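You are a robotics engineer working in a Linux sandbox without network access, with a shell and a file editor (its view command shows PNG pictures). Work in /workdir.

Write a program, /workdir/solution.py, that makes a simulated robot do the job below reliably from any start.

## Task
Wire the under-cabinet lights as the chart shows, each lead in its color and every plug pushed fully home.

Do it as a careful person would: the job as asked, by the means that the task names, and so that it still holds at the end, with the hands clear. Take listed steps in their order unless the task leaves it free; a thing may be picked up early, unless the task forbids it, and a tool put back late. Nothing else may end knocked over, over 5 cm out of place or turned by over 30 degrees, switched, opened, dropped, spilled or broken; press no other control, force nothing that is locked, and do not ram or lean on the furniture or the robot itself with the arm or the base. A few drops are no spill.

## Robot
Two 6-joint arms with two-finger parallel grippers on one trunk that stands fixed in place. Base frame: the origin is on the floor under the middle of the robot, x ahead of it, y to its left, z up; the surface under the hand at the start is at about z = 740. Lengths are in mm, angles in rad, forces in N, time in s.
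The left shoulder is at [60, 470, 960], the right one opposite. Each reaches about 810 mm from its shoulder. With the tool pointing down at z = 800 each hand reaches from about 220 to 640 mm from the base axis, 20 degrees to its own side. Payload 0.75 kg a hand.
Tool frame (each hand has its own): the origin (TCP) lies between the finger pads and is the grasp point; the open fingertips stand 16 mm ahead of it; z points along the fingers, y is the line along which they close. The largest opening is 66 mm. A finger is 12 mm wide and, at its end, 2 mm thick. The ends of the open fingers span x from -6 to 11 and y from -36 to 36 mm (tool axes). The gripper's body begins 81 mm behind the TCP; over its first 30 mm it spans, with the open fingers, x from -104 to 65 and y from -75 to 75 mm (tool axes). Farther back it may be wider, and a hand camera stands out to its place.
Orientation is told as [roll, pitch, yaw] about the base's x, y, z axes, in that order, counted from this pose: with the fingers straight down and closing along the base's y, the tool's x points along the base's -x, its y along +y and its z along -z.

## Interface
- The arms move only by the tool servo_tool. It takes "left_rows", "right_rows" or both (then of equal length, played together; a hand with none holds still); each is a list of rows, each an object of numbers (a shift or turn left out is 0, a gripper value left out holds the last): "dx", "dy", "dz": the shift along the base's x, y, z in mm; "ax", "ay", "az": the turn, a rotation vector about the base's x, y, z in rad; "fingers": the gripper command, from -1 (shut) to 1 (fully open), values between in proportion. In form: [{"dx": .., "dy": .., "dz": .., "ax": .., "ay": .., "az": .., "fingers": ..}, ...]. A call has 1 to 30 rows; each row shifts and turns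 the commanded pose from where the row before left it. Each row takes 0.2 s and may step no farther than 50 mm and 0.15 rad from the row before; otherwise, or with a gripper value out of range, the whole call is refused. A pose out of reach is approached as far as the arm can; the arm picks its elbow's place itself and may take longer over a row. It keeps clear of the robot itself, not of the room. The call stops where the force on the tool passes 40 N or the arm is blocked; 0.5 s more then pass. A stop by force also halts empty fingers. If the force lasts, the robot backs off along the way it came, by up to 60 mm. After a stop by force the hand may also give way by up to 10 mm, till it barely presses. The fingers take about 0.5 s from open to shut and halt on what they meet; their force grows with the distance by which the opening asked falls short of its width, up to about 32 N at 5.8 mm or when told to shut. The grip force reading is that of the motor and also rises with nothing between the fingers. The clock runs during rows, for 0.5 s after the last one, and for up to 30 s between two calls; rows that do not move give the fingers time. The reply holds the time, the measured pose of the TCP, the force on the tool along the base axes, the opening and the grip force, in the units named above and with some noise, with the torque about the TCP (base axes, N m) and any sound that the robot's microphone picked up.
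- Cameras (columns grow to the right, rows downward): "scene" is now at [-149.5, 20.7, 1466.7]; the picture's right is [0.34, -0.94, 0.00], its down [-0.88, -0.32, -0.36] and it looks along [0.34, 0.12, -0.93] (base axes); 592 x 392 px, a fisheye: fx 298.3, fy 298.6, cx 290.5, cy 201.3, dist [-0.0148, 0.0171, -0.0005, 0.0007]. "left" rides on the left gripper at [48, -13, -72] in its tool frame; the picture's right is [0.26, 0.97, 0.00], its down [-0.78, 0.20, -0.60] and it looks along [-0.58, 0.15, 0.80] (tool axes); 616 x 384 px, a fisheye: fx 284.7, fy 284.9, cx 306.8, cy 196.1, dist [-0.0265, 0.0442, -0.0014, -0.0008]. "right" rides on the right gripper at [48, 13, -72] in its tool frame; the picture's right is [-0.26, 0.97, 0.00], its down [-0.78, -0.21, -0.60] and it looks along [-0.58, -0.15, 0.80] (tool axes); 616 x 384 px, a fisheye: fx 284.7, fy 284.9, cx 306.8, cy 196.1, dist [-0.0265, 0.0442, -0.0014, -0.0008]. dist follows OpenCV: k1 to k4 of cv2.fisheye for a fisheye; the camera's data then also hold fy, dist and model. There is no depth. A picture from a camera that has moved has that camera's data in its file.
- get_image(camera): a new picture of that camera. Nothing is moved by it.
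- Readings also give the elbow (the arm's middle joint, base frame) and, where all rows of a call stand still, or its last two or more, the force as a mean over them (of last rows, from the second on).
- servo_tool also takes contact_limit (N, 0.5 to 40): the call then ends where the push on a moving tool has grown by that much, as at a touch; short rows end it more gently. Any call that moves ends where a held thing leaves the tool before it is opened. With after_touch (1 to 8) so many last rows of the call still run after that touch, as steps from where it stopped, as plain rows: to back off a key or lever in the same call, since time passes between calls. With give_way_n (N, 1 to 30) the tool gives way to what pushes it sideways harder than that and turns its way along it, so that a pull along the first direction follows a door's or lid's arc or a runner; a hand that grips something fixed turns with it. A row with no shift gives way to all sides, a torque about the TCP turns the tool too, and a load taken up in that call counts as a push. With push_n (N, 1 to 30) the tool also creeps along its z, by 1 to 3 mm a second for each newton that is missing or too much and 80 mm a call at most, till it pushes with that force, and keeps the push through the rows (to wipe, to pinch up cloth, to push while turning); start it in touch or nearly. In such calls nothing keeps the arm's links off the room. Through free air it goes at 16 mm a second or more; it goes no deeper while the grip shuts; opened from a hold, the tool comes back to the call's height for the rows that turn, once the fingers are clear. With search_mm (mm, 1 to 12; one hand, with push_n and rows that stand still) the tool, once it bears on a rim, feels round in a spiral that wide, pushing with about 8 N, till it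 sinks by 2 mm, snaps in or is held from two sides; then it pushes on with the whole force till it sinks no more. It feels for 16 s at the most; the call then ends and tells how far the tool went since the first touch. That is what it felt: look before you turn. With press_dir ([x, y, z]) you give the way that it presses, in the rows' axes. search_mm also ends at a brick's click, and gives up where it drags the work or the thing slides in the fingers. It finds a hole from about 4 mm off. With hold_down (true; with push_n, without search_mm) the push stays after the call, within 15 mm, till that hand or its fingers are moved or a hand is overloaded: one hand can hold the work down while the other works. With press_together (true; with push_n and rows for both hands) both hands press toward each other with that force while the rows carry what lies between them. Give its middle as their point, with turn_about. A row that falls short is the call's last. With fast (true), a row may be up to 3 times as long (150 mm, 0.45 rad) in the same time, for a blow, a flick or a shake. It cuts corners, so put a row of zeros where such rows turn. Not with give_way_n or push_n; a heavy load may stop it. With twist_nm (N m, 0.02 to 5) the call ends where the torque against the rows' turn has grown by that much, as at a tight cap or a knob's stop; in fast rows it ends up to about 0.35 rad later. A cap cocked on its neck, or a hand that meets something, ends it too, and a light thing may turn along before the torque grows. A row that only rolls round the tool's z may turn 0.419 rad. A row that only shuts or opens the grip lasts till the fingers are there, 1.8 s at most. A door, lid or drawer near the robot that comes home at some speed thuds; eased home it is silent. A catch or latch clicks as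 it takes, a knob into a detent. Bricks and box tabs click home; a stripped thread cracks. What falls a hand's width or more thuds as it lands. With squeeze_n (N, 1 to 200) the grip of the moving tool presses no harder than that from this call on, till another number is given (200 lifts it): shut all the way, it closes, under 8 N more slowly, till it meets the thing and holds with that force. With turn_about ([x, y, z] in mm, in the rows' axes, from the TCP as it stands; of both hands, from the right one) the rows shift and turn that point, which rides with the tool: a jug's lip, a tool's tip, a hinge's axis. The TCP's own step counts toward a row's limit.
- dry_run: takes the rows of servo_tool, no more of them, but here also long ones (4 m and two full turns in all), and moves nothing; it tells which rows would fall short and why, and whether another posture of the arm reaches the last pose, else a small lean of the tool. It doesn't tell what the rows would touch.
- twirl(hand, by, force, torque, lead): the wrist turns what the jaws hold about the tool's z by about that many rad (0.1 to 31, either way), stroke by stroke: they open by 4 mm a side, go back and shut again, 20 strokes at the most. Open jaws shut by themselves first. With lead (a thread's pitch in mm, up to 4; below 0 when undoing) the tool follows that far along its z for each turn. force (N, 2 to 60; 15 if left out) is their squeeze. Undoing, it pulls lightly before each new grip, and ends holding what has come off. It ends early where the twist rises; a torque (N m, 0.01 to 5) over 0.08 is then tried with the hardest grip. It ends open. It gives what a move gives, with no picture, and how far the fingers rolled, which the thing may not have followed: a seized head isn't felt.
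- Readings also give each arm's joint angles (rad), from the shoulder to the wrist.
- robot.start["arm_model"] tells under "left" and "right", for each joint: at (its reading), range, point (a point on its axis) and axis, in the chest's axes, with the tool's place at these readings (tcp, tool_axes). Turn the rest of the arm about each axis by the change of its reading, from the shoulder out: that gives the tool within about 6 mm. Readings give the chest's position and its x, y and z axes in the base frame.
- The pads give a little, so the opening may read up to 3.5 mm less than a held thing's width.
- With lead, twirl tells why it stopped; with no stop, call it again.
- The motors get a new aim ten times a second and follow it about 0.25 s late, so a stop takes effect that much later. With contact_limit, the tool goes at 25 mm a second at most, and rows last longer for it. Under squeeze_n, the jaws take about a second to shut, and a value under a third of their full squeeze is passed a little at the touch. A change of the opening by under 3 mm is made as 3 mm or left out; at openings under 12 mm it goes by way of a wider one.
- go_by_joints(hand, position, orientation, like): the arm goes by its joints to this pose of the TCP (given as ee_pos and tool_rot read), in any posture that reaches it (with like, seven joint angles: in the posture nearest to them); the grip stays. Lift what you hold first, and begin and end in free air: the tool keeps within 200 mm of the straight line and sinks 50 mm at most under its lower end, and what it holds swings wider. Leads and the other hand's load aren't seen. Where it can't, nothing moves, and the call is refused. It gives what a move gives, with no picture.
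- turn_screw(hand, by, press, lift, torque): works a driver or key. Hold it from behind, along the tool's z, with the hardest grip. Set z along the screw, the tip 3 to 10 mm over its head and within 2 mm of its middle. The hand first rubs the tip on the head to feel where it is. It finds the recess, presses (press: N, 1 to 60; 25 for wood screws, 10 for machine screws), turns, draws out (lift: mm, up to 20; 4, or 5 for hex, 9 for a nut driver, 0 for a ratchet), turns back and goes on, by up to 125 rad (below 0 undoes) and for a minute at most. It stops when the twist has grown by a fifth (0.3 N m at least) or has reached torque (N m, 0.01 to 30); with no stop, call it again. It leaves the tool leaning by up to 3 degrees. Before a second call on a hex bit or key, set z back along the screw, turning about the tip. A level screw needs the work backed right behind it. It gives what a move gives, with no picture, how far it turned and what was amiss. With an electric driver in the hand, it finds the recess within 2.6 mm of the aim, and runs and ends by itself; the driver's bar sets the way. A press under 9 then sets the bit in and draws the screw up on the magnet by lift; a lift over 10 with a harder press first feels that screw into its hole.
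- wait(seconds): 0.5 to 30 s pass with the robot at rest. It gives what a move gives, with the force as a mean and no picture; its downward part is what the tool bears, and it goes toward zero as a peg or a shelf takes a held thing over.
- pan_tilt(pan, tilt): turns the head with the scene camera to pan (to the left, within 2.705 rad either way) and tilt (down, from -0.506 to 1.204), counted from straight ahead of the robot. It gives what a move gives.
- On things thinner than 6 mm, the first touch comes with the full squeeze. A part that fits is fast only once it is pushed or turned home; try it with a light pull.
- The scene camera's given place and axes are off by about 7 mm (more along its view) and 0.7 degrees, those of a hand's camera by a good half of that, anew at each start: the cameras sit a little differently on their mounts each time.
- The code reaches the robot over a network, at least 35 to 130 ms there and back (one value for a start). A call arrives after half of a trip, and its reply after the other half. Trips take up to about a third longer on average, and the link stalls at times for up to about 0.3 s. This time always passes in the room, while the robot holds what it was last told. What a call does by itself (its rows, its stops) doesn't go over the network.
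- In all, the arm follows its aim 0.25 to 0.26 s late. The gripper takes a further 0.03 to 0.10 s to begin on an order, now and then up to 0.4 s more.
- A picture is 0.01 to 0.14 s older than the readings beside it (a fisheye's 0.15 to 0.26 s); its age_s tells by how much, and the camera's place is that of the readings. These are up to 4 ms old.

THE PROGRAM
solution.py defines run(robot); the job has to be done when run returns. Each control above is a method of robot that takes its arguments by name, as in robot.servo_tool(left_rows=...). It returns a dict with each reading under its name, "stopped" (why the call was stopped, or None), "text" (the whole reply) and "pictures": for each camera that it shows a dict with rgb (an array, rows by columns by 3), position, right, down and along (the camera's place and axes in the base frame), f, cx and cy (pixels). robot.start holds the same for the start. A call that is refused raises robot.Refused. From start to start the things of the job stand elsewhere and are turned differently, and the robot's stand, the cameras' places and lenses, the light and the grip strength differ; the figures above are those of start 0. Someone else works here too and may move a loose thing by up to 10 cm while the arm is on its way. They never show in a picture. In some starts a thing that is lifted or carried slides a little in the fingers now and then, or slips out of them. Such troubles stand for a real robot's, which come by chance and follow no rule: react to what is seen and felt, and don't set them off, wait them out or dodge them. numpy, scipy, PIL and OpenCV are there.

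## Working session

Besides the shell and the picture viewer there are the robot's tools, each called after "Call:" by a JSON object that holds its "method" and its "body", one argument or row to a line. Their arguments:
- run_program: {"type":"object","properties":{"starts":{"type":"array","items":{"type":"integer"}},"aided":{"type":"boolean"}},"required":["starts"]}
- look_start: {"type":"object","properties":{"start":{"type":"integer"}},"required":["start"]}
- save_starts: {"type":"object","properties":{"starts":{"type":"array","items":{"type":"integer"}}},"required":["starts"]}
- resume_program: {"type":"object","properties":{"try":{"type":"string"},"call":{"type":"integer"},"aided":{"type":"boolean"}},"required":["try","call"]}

Start 0 reads:
clock: 0.0
left_ee_pos: [353.5, 224.6, 1063.5]
left_tool_rot: [0.007, 0.007, 0.0]
left_contact_force: [0.4, 0.2, 0.2]
left_torque: [0.01, 0.02, -0.02]
left_width: 66.0
left_finger_force: 0.1
left_joint angles: [0.696, 0.086, 0.0, 1.454, 0.0, 1.613, 0.695]
left_elbow: [124.8, 416.0, 1254.0]
right_ee_pos: [344.8, -79.8, 978.1]
right_tool_rot: [-0.01, 0.007, 0.002]
right_contact_force: [0.3, -0.1, 0.4]
right_torque: [0.01, 0.02, 0.0]
right_width: 66.0
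right_finger_force: 0.1
right_joint angles: [0.941, 0.461, 0.0, 1.192, 0.0, 1.503, 0.937]
right_elbow: [170.0, -319.1, 1202.1]
chest position: [-0.1, 0.0, 960.0]
chest axes: [[1.0, -0.0002, 0.0], [0.0002, 1.0, 0.0], [0.0, 0.0, 1.0]]
head pan, tilt: [0.346, 1.201]
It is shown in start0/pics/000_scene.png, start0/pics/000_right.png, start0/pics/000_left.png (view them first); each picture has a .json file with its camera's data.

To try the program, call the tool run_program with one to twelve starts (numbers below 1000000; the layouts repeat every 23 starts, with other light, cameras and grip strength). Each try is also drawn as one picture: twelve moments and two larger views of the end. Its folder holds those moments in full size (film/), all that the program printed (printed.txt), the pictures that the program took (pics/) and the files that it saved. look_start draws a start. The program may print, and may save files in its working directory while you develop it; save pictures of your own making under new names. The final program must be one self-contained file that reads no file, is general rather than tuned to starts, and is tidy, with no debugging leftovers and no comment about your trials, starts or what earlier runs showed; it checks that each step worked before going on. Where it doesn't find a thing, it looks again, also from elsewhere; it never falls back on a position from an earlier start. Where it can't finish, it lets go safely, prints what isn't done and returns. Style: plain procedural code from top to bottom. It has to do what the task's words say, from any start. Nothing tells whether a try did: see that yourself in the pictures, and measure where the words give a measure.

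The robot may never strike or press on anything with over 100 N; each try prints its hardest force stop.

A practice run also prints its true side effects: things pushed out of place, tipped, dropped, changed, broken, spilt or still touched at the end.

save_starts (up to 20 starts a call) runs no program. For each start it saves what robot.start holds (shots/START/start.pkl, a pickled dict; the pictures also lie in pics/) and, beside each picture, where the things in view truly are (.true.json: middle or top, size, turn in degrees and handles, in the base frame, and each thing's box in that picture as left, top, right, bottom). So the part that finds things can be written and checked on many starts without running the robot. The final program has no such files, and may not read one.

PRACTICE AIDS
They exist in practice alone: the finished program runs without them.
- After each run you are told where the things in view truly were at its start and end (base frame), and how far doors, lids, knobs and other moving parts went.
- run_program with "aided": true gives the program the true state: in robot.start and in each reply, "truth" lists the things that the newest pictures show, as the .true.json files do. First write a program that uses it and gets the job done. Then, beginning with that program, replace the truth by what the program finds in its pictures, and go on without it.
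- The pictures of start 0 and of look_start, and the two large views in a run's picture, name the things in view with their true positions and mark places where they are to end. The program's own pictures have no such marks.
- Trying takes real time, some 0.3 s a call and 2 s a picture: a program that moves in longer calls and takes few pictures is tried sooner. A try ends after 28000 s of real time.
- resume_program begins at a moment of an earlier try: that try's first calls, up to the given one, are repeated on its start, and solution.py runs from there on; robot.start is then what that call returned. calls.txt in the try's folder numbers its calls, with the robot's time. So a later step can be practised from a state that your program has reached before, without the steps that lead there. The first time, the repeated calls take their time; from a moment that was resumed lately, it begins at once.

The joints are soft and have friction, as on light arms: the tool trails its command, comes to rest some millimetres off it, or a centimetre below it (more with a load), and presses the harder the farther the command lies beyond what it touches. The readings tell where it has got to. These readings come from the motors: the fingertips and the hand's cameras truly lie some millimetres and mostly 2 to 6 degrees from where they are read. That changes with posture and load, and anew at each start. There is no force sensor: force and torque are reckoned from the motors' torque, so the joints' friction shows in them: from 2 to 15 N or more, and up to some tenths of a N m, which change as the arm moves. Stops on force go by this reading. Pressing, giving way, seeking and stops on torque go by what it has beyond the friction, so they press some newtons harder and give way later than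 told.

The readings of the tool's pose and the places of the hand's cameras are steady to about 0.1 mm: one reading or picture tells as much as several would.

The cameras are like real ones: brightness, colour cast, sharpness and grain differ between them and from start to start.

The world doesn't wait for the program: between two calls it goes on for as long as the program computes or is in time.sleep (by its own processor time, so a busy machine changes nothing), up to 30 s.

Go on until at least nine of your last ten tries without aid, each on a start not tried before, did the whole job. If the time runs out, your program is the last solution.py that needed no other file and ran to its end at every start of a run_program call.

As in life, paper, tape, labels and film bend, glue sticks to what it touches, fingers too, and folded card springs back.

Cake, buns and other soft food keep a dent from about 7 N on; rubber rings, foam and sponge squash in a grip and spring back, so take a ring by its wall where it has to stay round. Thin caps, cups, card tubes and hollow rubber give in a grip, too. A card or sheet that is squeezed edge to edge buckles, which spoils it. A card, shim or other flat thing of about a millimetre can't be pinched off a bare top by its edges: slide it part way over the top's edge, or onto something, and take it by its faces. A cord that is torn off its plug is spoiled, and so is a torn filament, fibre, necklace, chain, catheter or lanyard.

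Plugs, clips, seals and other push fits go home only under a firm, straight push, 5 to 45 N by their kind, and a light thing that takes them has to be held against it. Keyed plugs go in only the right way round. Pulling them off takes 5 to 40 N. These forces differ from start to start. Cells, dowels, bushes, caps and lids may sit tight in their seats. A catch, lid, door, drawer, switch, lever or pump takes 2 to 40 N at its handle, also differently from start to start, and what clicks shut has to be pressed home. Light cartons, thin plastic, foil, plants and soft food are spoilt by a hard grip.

```bash
cd /workdir; ls -laR . | head -50; cat start0/pics/*.json; nproc; free -g; python3 -c "import cv2, numpy, scipy; print(cv2.__version__, numpy.__version__, scipy.__version__)"
```

```text
.:
total 16
drwxr-xr-x  4 agent agent 4096 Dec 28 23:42 .
drwxr-xr-x 22 root  root  4096 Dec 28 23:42 ..
drwxr-xr-x  2 agent agent 4096 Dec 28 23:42 pics
drwxr-xr-x  3 agent agent 4096 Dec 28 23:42 start0

./pics:
total 8
drwxr-xr-x 2 agent agent 4096 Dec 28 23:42 .
drwxr-xr-x 4 agent agent 4096 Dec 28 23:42 ..

./start0:
total 12
drwxr-xr-x 3 agent agent 4096 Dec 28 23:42 .
drwxr-xr-x 4 agent agent 4096 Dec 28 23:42 ..
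drwxr-xr-x 2 agent agent 4096 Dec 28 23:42 pics

./start0/pics:
total 1016
drwxr-xr-x 2 agent agent   4096 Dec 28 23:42 .
drwxr-xr-x 3 agent agent   4096 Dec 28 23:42 ..
-rw-r--r-- 1 agent agent    272 Jan  1  1970 000_left.json
-rw-r--r-- 1 agent agent 373426 Jan  1  1970 000_left.png
-rw-r--r-- 1 agent agent    276 Jan  1  1970 000_right.json
-rw-r--r-- 1 agent agent 302722 Jan  1  1970 000_right.png
-rw-r--r-- 1 agent agent    271 Jan  1  1970 000_scene.json
-rw-r--r-- 1 agent agent 337890 Jan  1  1970 000_scene.png
{"position": [305.5, 211.4, 1136.7], "right": [-0.2546, 0.967, 0.0086], "down": [0.7799, 0.2001, 0.593], "along": [0.5717, 0.1577, -0.8052], "f": 284.7, "cx": 306.8, "cy": 196.1, "fy": 284.9, "dist": [-0.0265, 0.0442, -0.0014, -0.0008], "model": "fisheye", "age_s": 0.245}{"position": [296.9, -67.5, 1050.9], "right": [0.2551, 0.9669, -0.0115], "down": [0.7793, -0.1986, 0.5944], "along": [0.5724, -0.1606, -0.8041], "f": 284.7, "cx": 306.8, "cy": 196.1, "fy": 284.9, "dist": [-0.0265, 0.0442, -0.0014, -0.0008], "model": "fisheye", "age_s": 0.212}{"position": [-149.5, 20.7, 1466.7], "right": [0.3393, -0.9407, 0.0], "down": [-0.8767, -0.3163, -0.3624], "along": [0.3409, 0.123, -0.932], "f": 298.3, "cx": 290.5, "cy": 201.3, "fy": 298.6, "dist": [-0.0148, 0.0171, -0.0005, 0.0007], "model": "fisheye", "age_s": 0.162}2
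               total        used        free      shared  buff/cache   available
Mem:               3           0           3           0           0           3
Swap:              0           0           0
4.12.0 2.3.5 1.16.1
```

View /workdir/start0/pics/000_scene.png

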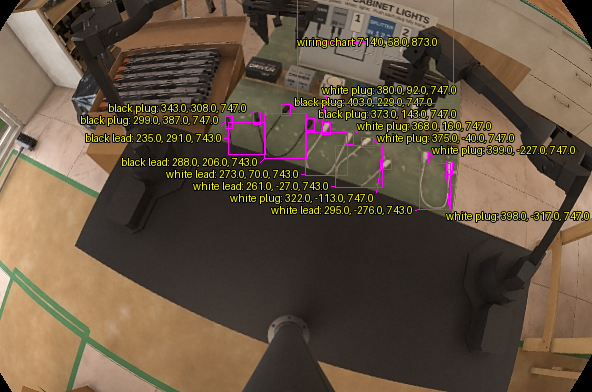

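View /workdir/start0/pics/000_right.png

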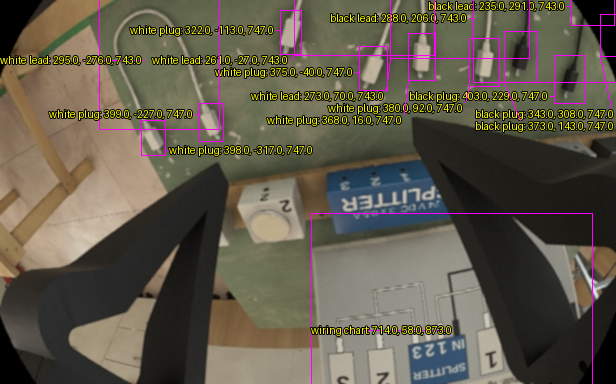

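View /workdir/start0/pics/000_left.png

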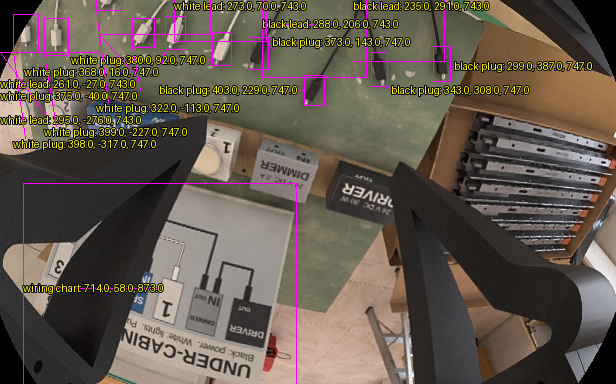

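Call:
{"method": "save_starts", "body": {
  "starts": [0,1,2,3,4,5,6,7,8,9,10,11]
}}

```text
shots/0: start.pkl, pics/000_scene.true.json, pics/000_right.true.json, pics/000_left.true.json
shots/1: start.pkl, pics/000_scene.true.json, pics/000_right.true.json, pics/000_left.true.json
shots/2: start.pkl, pics/000_scene.true.json, pics/000_right.true.json, pics/000_left.true.json
shots/3: start.pkl, pics/000_scene.true.json, pics/000_right.true.json, pics/000_left.true.json
shots/4: start.pkl, pics/000_scene.true.json, pics/000_right.true.json, pics/000_left.true.json
shots/5: start.pkl, pics/000_scene.true.json, pics/000_right.true.json, pics/000_left.true.json
shots/6: start.pkl, pics/000_scene.true.json, pics/000_right.true.json, pics/000_left.true.json
shots/7: start.pkl, pics/000_scene.true.json, pics/000_right.true.json, pics/000_left.true.json
shots/8: start.pkl, pics/000_scene.true.json, pics/000_right.true.json, pics/000_left.true.json
shots/9: start.pkl, pics/000_scene.true.json, pics/000_right.true.json, pics/000_left.true.json
shots/10: start.pkl, pics/000_scene.true.json, pics/000_right.true.json, pics/000_left.true.json
shots/11: start.pkl, pics/000_scene.true.json, pics/000_right.true.json, pics/000_left.true.json
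```

Call:
{"method": "look_start", "body": {
  "start": 1
}}

```text
clock: 0.0
left_ee_pos: [411.4, 286.7, 1029.3]
left_tool_rot: [0.007, 0.012, -0.001]
left_contact_force: [-0.7, 0.6, -0.2]
left_torque: [-0.05, -0.03, 0.01]
left_width: 66.0
left_finger_force: 0.1
left_joint angles: [0.48, 0.136, 0.0, 1.501, 0.0, 1.518, 0.478]
left_elbow: [147.9, 424.0, 1248.9]
right_ee_pos: [285.2, -50.6, 1045.3]
right_tool_rot: [-0.012, 0.007, 0.002]
right_contact_force: [-0.6, -0.1, 0.3]
right_torque: [-0.01, -0.01, 0.01]
right_width: 66.0
right_finger_force: 0.0
right_joint angles: [1.079, 0.44, 0.0, 1.002, 0.0, 1.714, 1.075]
right_elbow: [145.9, -310.0, 1206.1]
chest position: [0.1, -0.0, 960.0]
chest axes: [[1.0, -0.0002, 0.0], [0.0002, 1.0, 0.0], [0.0, 0.0, 1.0]]
head pan, tilt: [-0.223, 1.201]
pictures: runs/002_start1/pics/000_scene.png, runs/002_start1/pics/000_right.png, runs/002_start1/pics/000_left.png
```

Call:
{"method": "save_starts", "body": {
  "starts": [12,13,14,15,16,17,18,19,20,21,22]
}}

```text
shots/12: start.pkl, pics/000_scene.true.json, pics/000_right.true.json, pics/000_left.true.json
shots/13: start.pkl, pics/000_scene.true.json, pics/000_right.true.json, pics/000_left.true.json
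shots/14: start.pkl, pics/000_scene.true.json, pics/000_right.true.json, pics/000_left.true.json
shots/15: start.pkl, pics/000_scene.true.json, pics/000_right.true.json, pics/000_left.true.json
shots/16: start.pkl, pics/000_scene.true.json, pics/000_right.true.json, pics/000_left.true.json
shots/17: start.pkl, pics/000_scene.true.json, pics/000_right.true.json, pics/000_left.true.json
shots/18: start.pkl, pics/000_scene.true.json, pics/000_right.true.json, pics/000_left.true.json
shots/19: start.pkl, pics/000_scene.true.json, pics/000_right.true.json, pics/000_left.true.json
shots/20: start.pkl, pics/000_scene.true.json, pics/000_right.true.json, pics/000_left.true.json
shots/21: start.pkl, pics/000_scene.true.json, pics/000_right.true.json, pics/000_left.true.json
shots/22: start.pkl, pics/000_scene.true.json, pics/000_right.true.json, pics/000_left.true.json
```

```bash
cd /workdir; ls -R shots/0; cat shots/0/pics/000_scene.true.json; echo; python3 -c "
import pickle
d=pickle.load(open('shots/0/start.pkl','rb'))
for k,v in d.items():
    if k=='pictures':
        for c,p in v.items(): print(c,{a:(b if a!='rgb' else b.shape) for a,b in p.items()})
    else: print(repr(k),v)
"
```

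```text
shots/0:
pics
start.pkl

shots/0/pics:
000_left.json
000_left.png
000_left.true.json
000_right.json
000_right.png
000_right.true.json
000_scene.json
000_scene.png
000_scene.true.json
{"time_s": 0.0, "things": [{"name": "black lead", "centre": [235.0, 291.0, 743.0], "corners": [[321.0, 293.0, 747.0], [277.0, 372.0, 747.0], [180.0, 292.0, 741.0], [216.0, 237.0, 742.0]], "top_z": 747.0, "box": [228, 122, 265, 154]}, {"name": "black plug", "centre": [299.0, 387.0, 747.0], "size": [14.0, 14.0, 38.0], "yaw": -57.0, "tilt": 90, "foot_top_z": [740.0, 754.0], "box": [225, 116, 232, 128]}, {"name": "black plug", "centre": [343.0, 308.0, 747.0], "size": [14.0, 14.0, 38.0], "yaw": -57.0, "tilt": 90, "foot_top_z": [740.0, 754.0], "box": [253, 111, 260, 124]}, {"name": "black lead", "centre": [288.0, 206.0, 743.0], "corners": [[377.0, 234.0, 747.0], [251.0, 242.0, 742.0], [233.0, 188.0, 742.0], [347.0, 148.0, 747.0]], "top_z": 747.0, "box": [264, 113, 306, 158]}, {"name": "black plug", "centre": [403.0, 229.0, 747.0], "size": [14.0, 14.0, 38.0], "yaw": -100.0, "tilt": 90, "foot_top_z": [740.0, 754.0], "box": [281, 104, 290, 115]}, {"name": "black plug", "centre": [373.0, 143.0, 747.0], "size": [14.0, 14.0, 38.0], "yaw": -100.0, "tilt": 90, "foot_top_z": [740.0, 754.0], "box": [305, 118, 314, 130]}, {"name": "white lead", "centre": [273.0, 70.0, 743.0], "corners": [[353.0, 96.0, 747.0], [233.0, 105.0, 742.0], [219.0, 51.0, 742.0], [342.0, 21.0, 747.0]], "top_z": 747.0, "box": [305, 132, 347, 175]}, {"name": "white plug", "centre": [380.0, 92.0, 747.0], "size": [14.0, 14.0, 38.0], "yaw": -99.0, "tilt": 90, "foot_top_z": [740.0, 754.0], "box": [322, 122, 330, 134]}, {"name": "white plug", "centre": [368.0, 16.0, 747.0], "size": [14.0, 14.0, 38.0], "yaw": -99.0, "tilt": 90, "foot_top_z":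 [740.0, 754.0], "box": [345, 131, 353, 144]}, {"name": "white lead", "centre": [261.0, -27.0, 743.0], "corners": [[352.0, -27.0, 747.0], [240.0, 20.0, 742.0], [203.0, -27.0, 742.0], [299.0, -101.0, 747.0]], "top_z": 747.0, "box": [335, 145, 382, 187]}, {"name": "white plug", "centre": [375.0, -40.0, 747.0], "size": [14.0, 14.0, 38.0], "yaw": -118.0, "tilt": 90, "foot_top_z": [740.0, 754.0], "box": [361, 137, 373, 147]}, {"name": "white plug", "centre": [322.0, -113.0, 747.0], "size": [14.0, 14.0, 38.0], "yaw": -118.0, "tilt": 90, "foot_top_z": [740.0, 754.0], "box": [380, 159, 391, 169]}, {"name": "white lead", "centre": [295.0, -276.0, 743.0], "corners": [[371.0, -319.0, 747.0], [372.0, -228.0, 747.0], [249.0, -248.0, 742.0], [252.0, -314.0, 742.0]], "top_z": 747.0, "box": [419, 163, 450, 209]}, {"name": "white plug", "centre": [399.0, -227.0, 747.0], "size": [14.0, 14.0, 38.0], "yaw": -88.0, "tilt": 90, "foot_top_z": [740.0, 754.0], "box": [421, 151, 428, 163]}, {"name": "white plug", "centre": [398.0, -317.0, 747.0], "size": [14.0, 14.0, 38.0], "yaw": -88.0, "tilt": 90, "foot_top_z": [740.0, 754.0], "box": [446, 161, 452, 174]}, {"name": "wiring chart", "centre": [714.0, 58.0, 873.0], "size": [420.0, 193.0, 265.0], "yaw": -88.0, "tilt": 0, "foot_top_z": [740.0, 1005.0], "box": [297, -17, 453, 103]}]}
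'stopped' None
'text' clock: 0.0
left_ee_pos: [353.5, 224.6, 1063.5]
left_tool_rot: [0.007, 0.007, 0.0]
left_contact_force: [0.4, 0.2, 0.2]
left_torque: [0.01, 0.02, -0.02]
left_width: 66.0
left_finger_force: 0.1
left_joint angles: [0.696, 0.086, 0.0, 1.454, 0.0, 1.613, 0.695]
left_elbow: [124.8, 416.0, 1254.0]
right_ee_pos: [344.8, -79.8, 978.1]
right_tool_rot: [-0.01, 0.007, 0.002]
right_contact_force: [0.3, -0.1, 0.4]
right_torque: [0.01, 0.02, 0.0]
right_width: 66.0
right_finger_force: 0.1
right_joint angles: [0.941, 0.461, 0.0, 1.192, 0.0, 1.503, 0.937]
right_elbow: [170.0, -319.1, 1202.1]
chest position: [-0.1, 0.0, 960.0]
chest axes: [[1.0, -0.0002, 0.0], [0.0002, 1.0, 0.0], [0.0, 0.0, 1.0]]
head pan, tilt: [0.346, 1.201]
'clock' 0.0
'left_ee_pos' [353.5, 224.6, 1063.5]
'left_tool_rot' [0.007, 0.007, 0.0]
'left_contact_force' [0.4, 0.2, 0.2]
'left_torque' [0.01, 0.02, -0.02]
'left_width' 66.0
'left_finger_force' 0.1
'left_joint angles' [0.696, 0.086, 0.0, 1.454, 0.0, 1.613, 0.695]
'left_elbow' [124.8, 416.0, 1254.0]
'right_ee_pos' [344.8, -79.8, 978.1]
'right_tool_rot' [-0.01, 0.007, 0.002]
'right_contact_force' [0.3, -0.1, 0.4]
'right_torque' [0.01, 0.02, 0.0]
'right_width' 66.0
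'right_finger_force' 0.1
'right_joint angles' [0.941, 0.461, 0.0, 1.192, 0.0, 1.503, 0.937]
'right_elbow' [170.0, -319.1, 1202.1]
'chest position' [-0.1, 0.0, 960.0]
'chest axes' [[1.0, -0.0002, 0.0], [0.0002, 1.0, 0.0], [0.0, 0.0, 1.0]]
'head pan, tilt' [0.346, 1.201]
scene {'position': array([-149.5,   20.7, 1466.7]), 'right': array([ 0.3393, -0.9407,  0.    ]), 'down': array([-0.8767, -0.3163, -0.3624]), 'along': array([ 0.3409,  0.123 , -0.932 ]), 'f': 298.3, 'cx': 290.5, 'cy': 201.3, 'fy': 298.6, 'dist': array([-0.0148,  0.0171, -0.0005,  0.0007]), 'model': 'fisheye', 'age_s': 0.162, 'rgb': (392, 592, 3)}
right {'position': array([ 296.9,  -67.5, 1050.9]), 'right': array([ 0.2551,  0.9669, -0.0115]), 'down': array([ 0.7793, -0.1986,  0.5944]), 'along': array([ 0.5724, -0.1606, -0.8041]), 'f': 284.7, 'cx': 306.8, 'cy': 196.1, 'fy': 284.9, 'dist': array([-0.0265,  0.0442, -0.0014, -0.0008]), 'model': 'fisheye', 'age_s': 0.212, 'rgb': (384, 616, 3)}
left {'position': array([ 305.5,  211.4, 1136.7]), 'right': array([-0.2546,  0.967 ,  0.0086]), 'down': array([0.7799, 0.2001, 0.593 ]), 'along': array([ 0.5717,  0.1577, -0.8052]), 'f': 284.7, 'cx': 306.8, 'cy': 196.1, 'fy': 284.9, 'dist': array([-0.0265,  0.0442, -0.0014, -0.0008]), 'model': 'fisheye', 'age_s': 0.245, 'rgb': (384, 616, 3)}
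'arm_model' {'left': {'at': [0.69639, 0.08517, 0.0, 1.45438, -0.00017, 1.61338, 0.69516], 'range': [[-3.05433, 3.05433], [-1.81514, 1.22173], [0.0, 0.0], [0.03491, 3.10669], [-3.05433, 3.05433], [-1.8326, 2.19911], [-3.05433, 3.05433]], 'point': [[60.0, 470.0, -48.0], [60.0, 470.0, 0.0], [60.0, 470.0, 0.0], [125.1, 415.6, 293.8], [278.4, 287.3, 300.1], [355.1, 223.2, 303.2], [354.2, 224.0, 198.5]], 'axis': [[0.0, 0.0, -1.0], [0.6415, 0.7671, 0.0], [0.0, 0.0, 0.0], [0.6415, 0.7671, 0.0], [-0.7667, 0.6412, -0.0313], [0.6415, 0.7671, 0.0002], [0.0086, -0.0074, 0.9999]], 'slides': [False, False, False, False, False, False, False], 'tcp': [353.5, 224.7, 103.5], 'tool_axes': [[-1.0, 0.0005, 0.0078], [0.0006, 1.0, 0.0074], [-0.0078, 0.0074, -0.9999]]}, 'right': {'at': [0.94038, 0.45989, 0.0, 1.19241, 0.00035, 1.5022, 0.93759], 'range': [[-3.05433, 3.05433], [-1.81514, 1.22173], [0.0, 0.0], [0.03491, 3.10669], [-3.05433, 3.05433], [-1.8326, 2.19911], [-3.05433, 3.05433]], 'point': [[60.0, -470.0, -48.1], [60.0, -470.0, 0.0], [60.0, -470.0, 0.0], [170.0, -319.3, 242.4], [287.5, -158.3, 226.1], [346.2, -77.8, 217.9], [345.4, -78.9, 113.2]], 'axis': [[0.0, 0.0, 1.0], [-0.8078, 0.5895, 0.0], [0.0, 0.0, 0.0], [-0.8078, 0.5895, 0.0], [0.5875, 0.8051, -0.0816], [-0.8077, 0.5895, 0.0004], [-0.008, -0.0103, -0.9999]], 'slides': [False, False, False, False, False, False, False], 'tcp': [344.7, -79.9, 18.2], 'tool_axes': [[-1.0, -0.002, 0.0072], [-0.0021, 0.9999, -0.0103], [-0.0072, -0.0103, -0.9999]]}}
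```

```bash
cd /workdir; mkdir -p v; cat > mont.py <<'E'
import sys, numpy as np, cv2
def mont(ims, cols, out, scale=1.0):
    h=max(i.shape[0] for i in ims); w=max(i.shape[1] for i in ims)
    rows=(len(ims)+cols-1)//cols
    M=np.zeros((rows*h,cols*w,3),np.uint8)
    for k,i in enumerate(ims):
        if i.ndim==2: i=cv2.cvtColor(i,cv2.COLOR_GRAY2BGR)
        M[k//cols*h:k//cols*h+i.shape[0],k%cols*w:k%cols*w+i.shape[1]]=i
    if scale!=1: M=cv2.resize(M,None,fx=scale,fy=scale,interpolation=cv2.INTER_CUBIC if scale>1 else cv2.INTER_AREA)
    cv2.imwrite(out,M)
if __name__=='__main__':
    mont([cv2.imread(f) for f in sys.argv[4:]],int(sys.argv[2]),sys.argv[1],float(sys.argv[3]))
E
python3 mont.py v/a.png 3 1 $(for i in 0 1 2 3 4 5 6 7 8 9 10 11; do echo shots/$i/pics/000_scene.png; done)
python3 mont.py v/b.png 3 1 $(for i in 12 13 14 15 16 17 18 19 20 21 22; do echo shots/$i/pics/000_scene.png; done)
```

```text
(no output)
```

View /workdir/v/a.png

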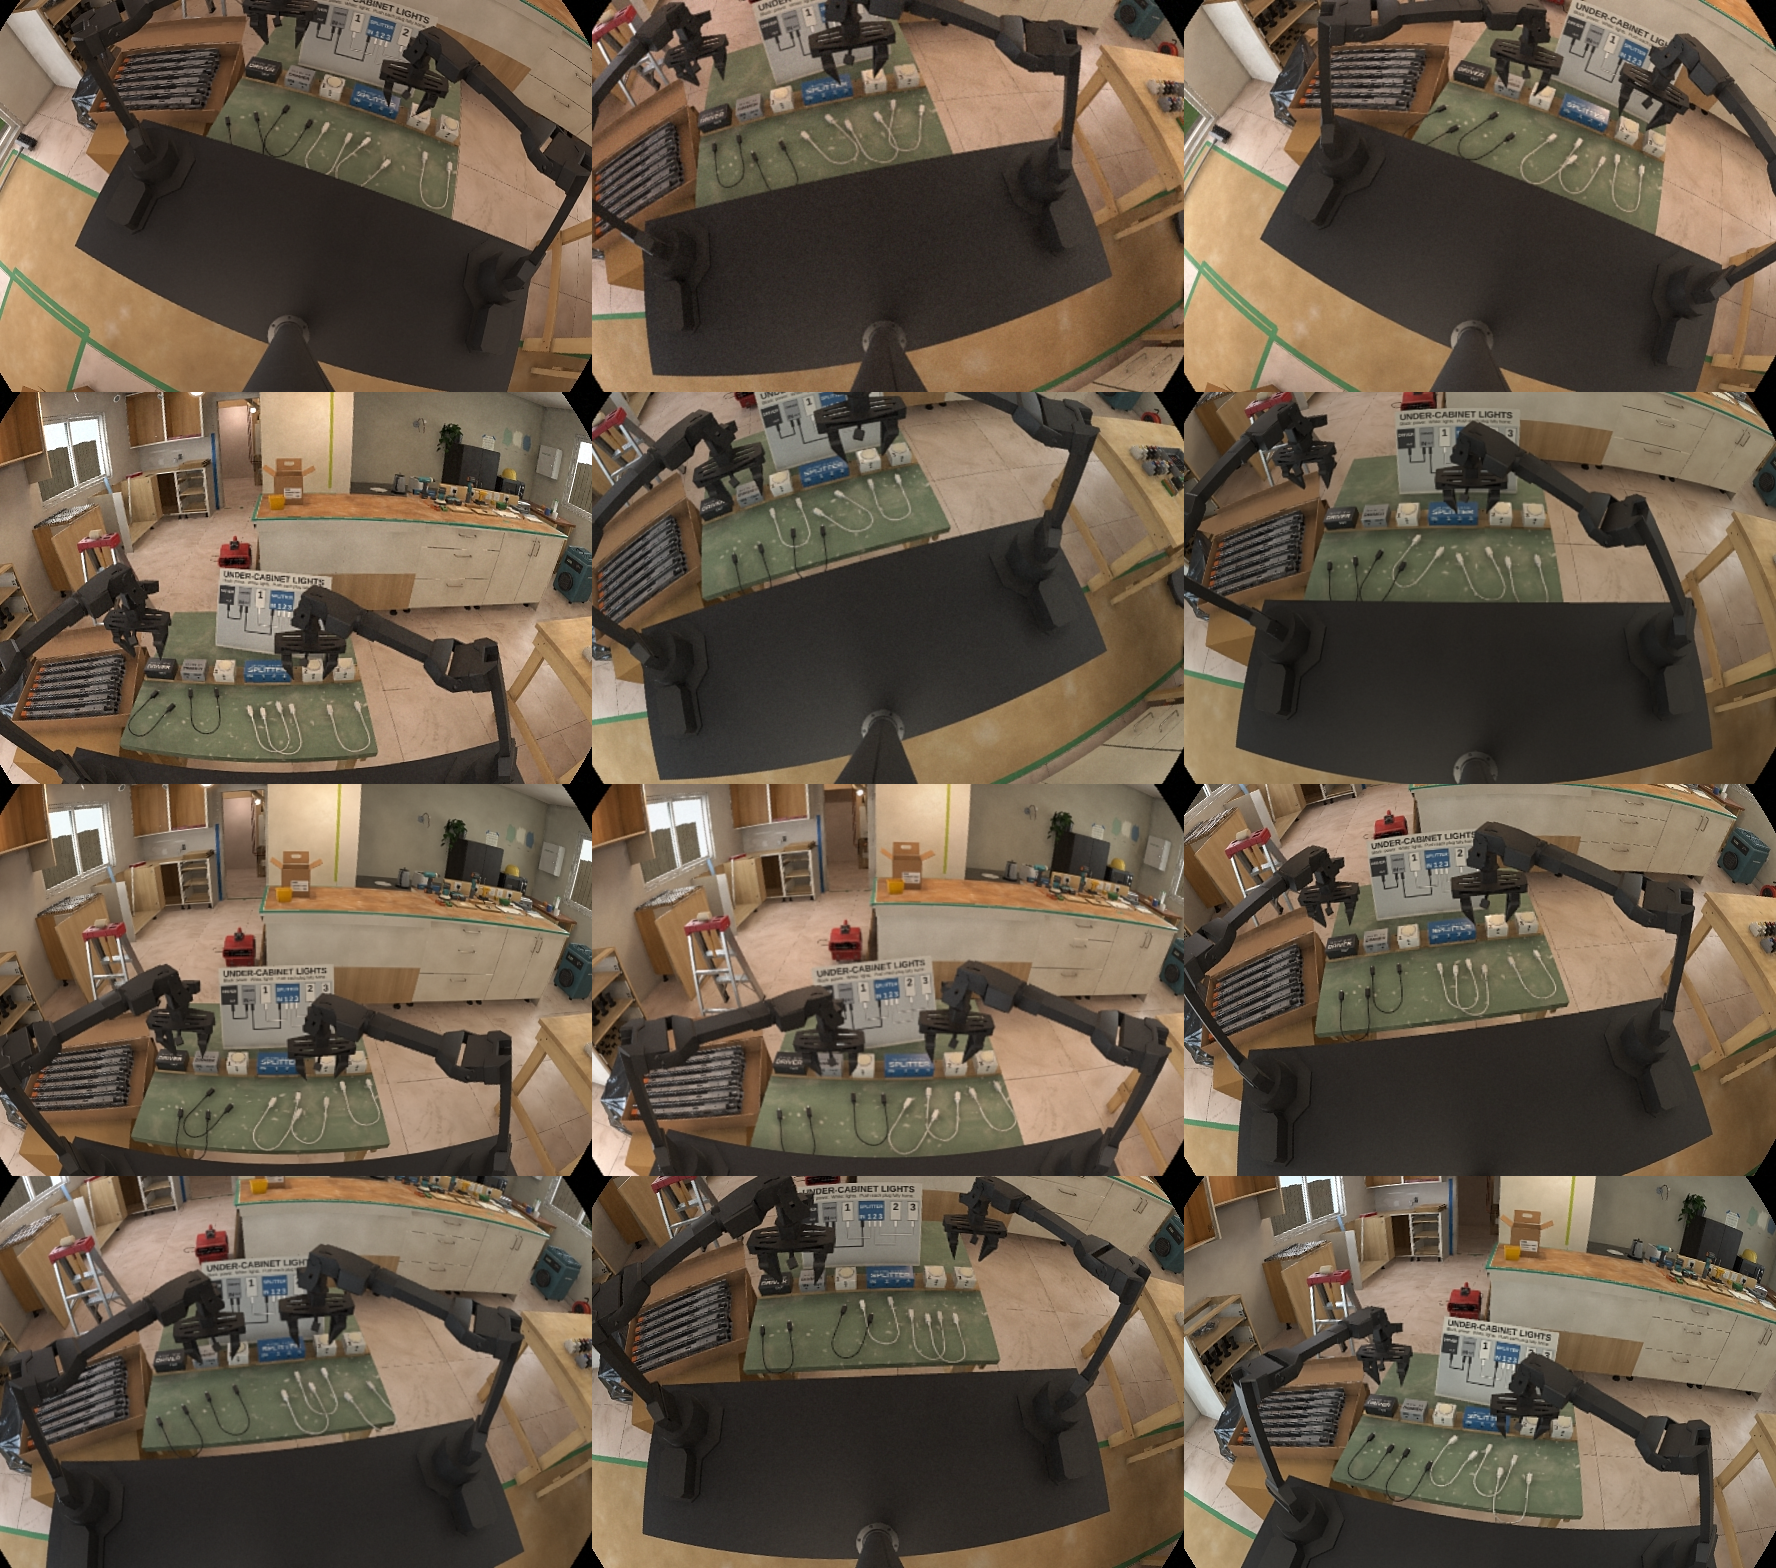

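View /workdir/v/b.png

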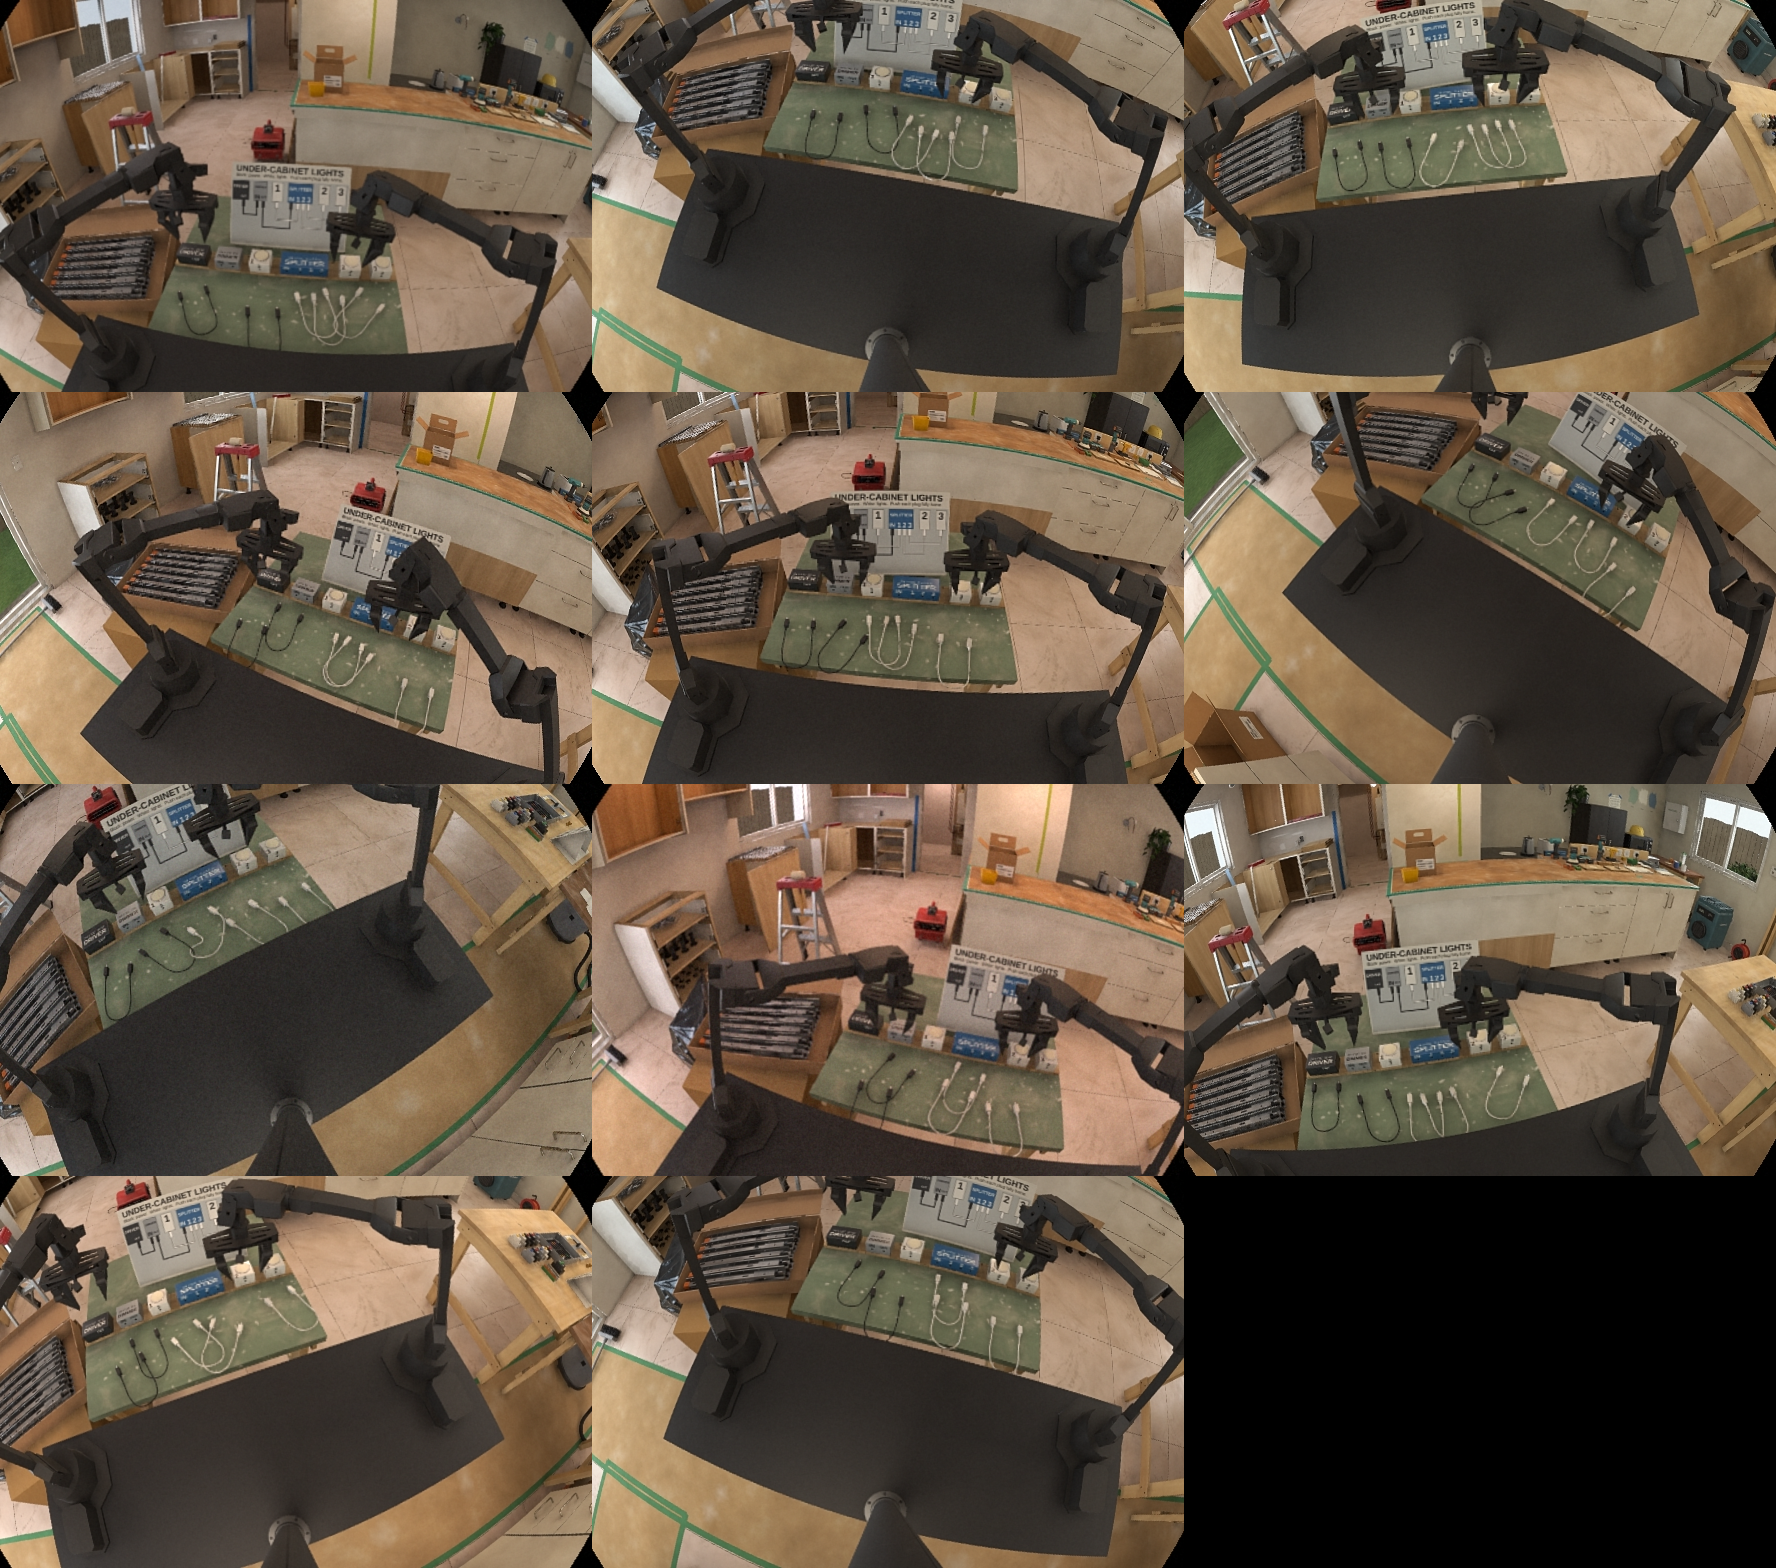

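```bash
cd /workdir; python3 - <<'E'
import cv2
from mont import mont
ims=[]
for i in range(12):
    ims.append(cv2.rotate(cv2.imread(f'shots/{i}/pics/000_right.png'),cv2.ROTATE_180))
mont(ims,3,'v/a.png')
ims=[]
for i in range(12):
    ims.append(cv2.rotate(cv2.imread(f'shots/{i}/pics/000_left.png'),cv2.ROTATE_180))
mont(ims,3,'v/b.png')
E
```

```text
(no output)
```

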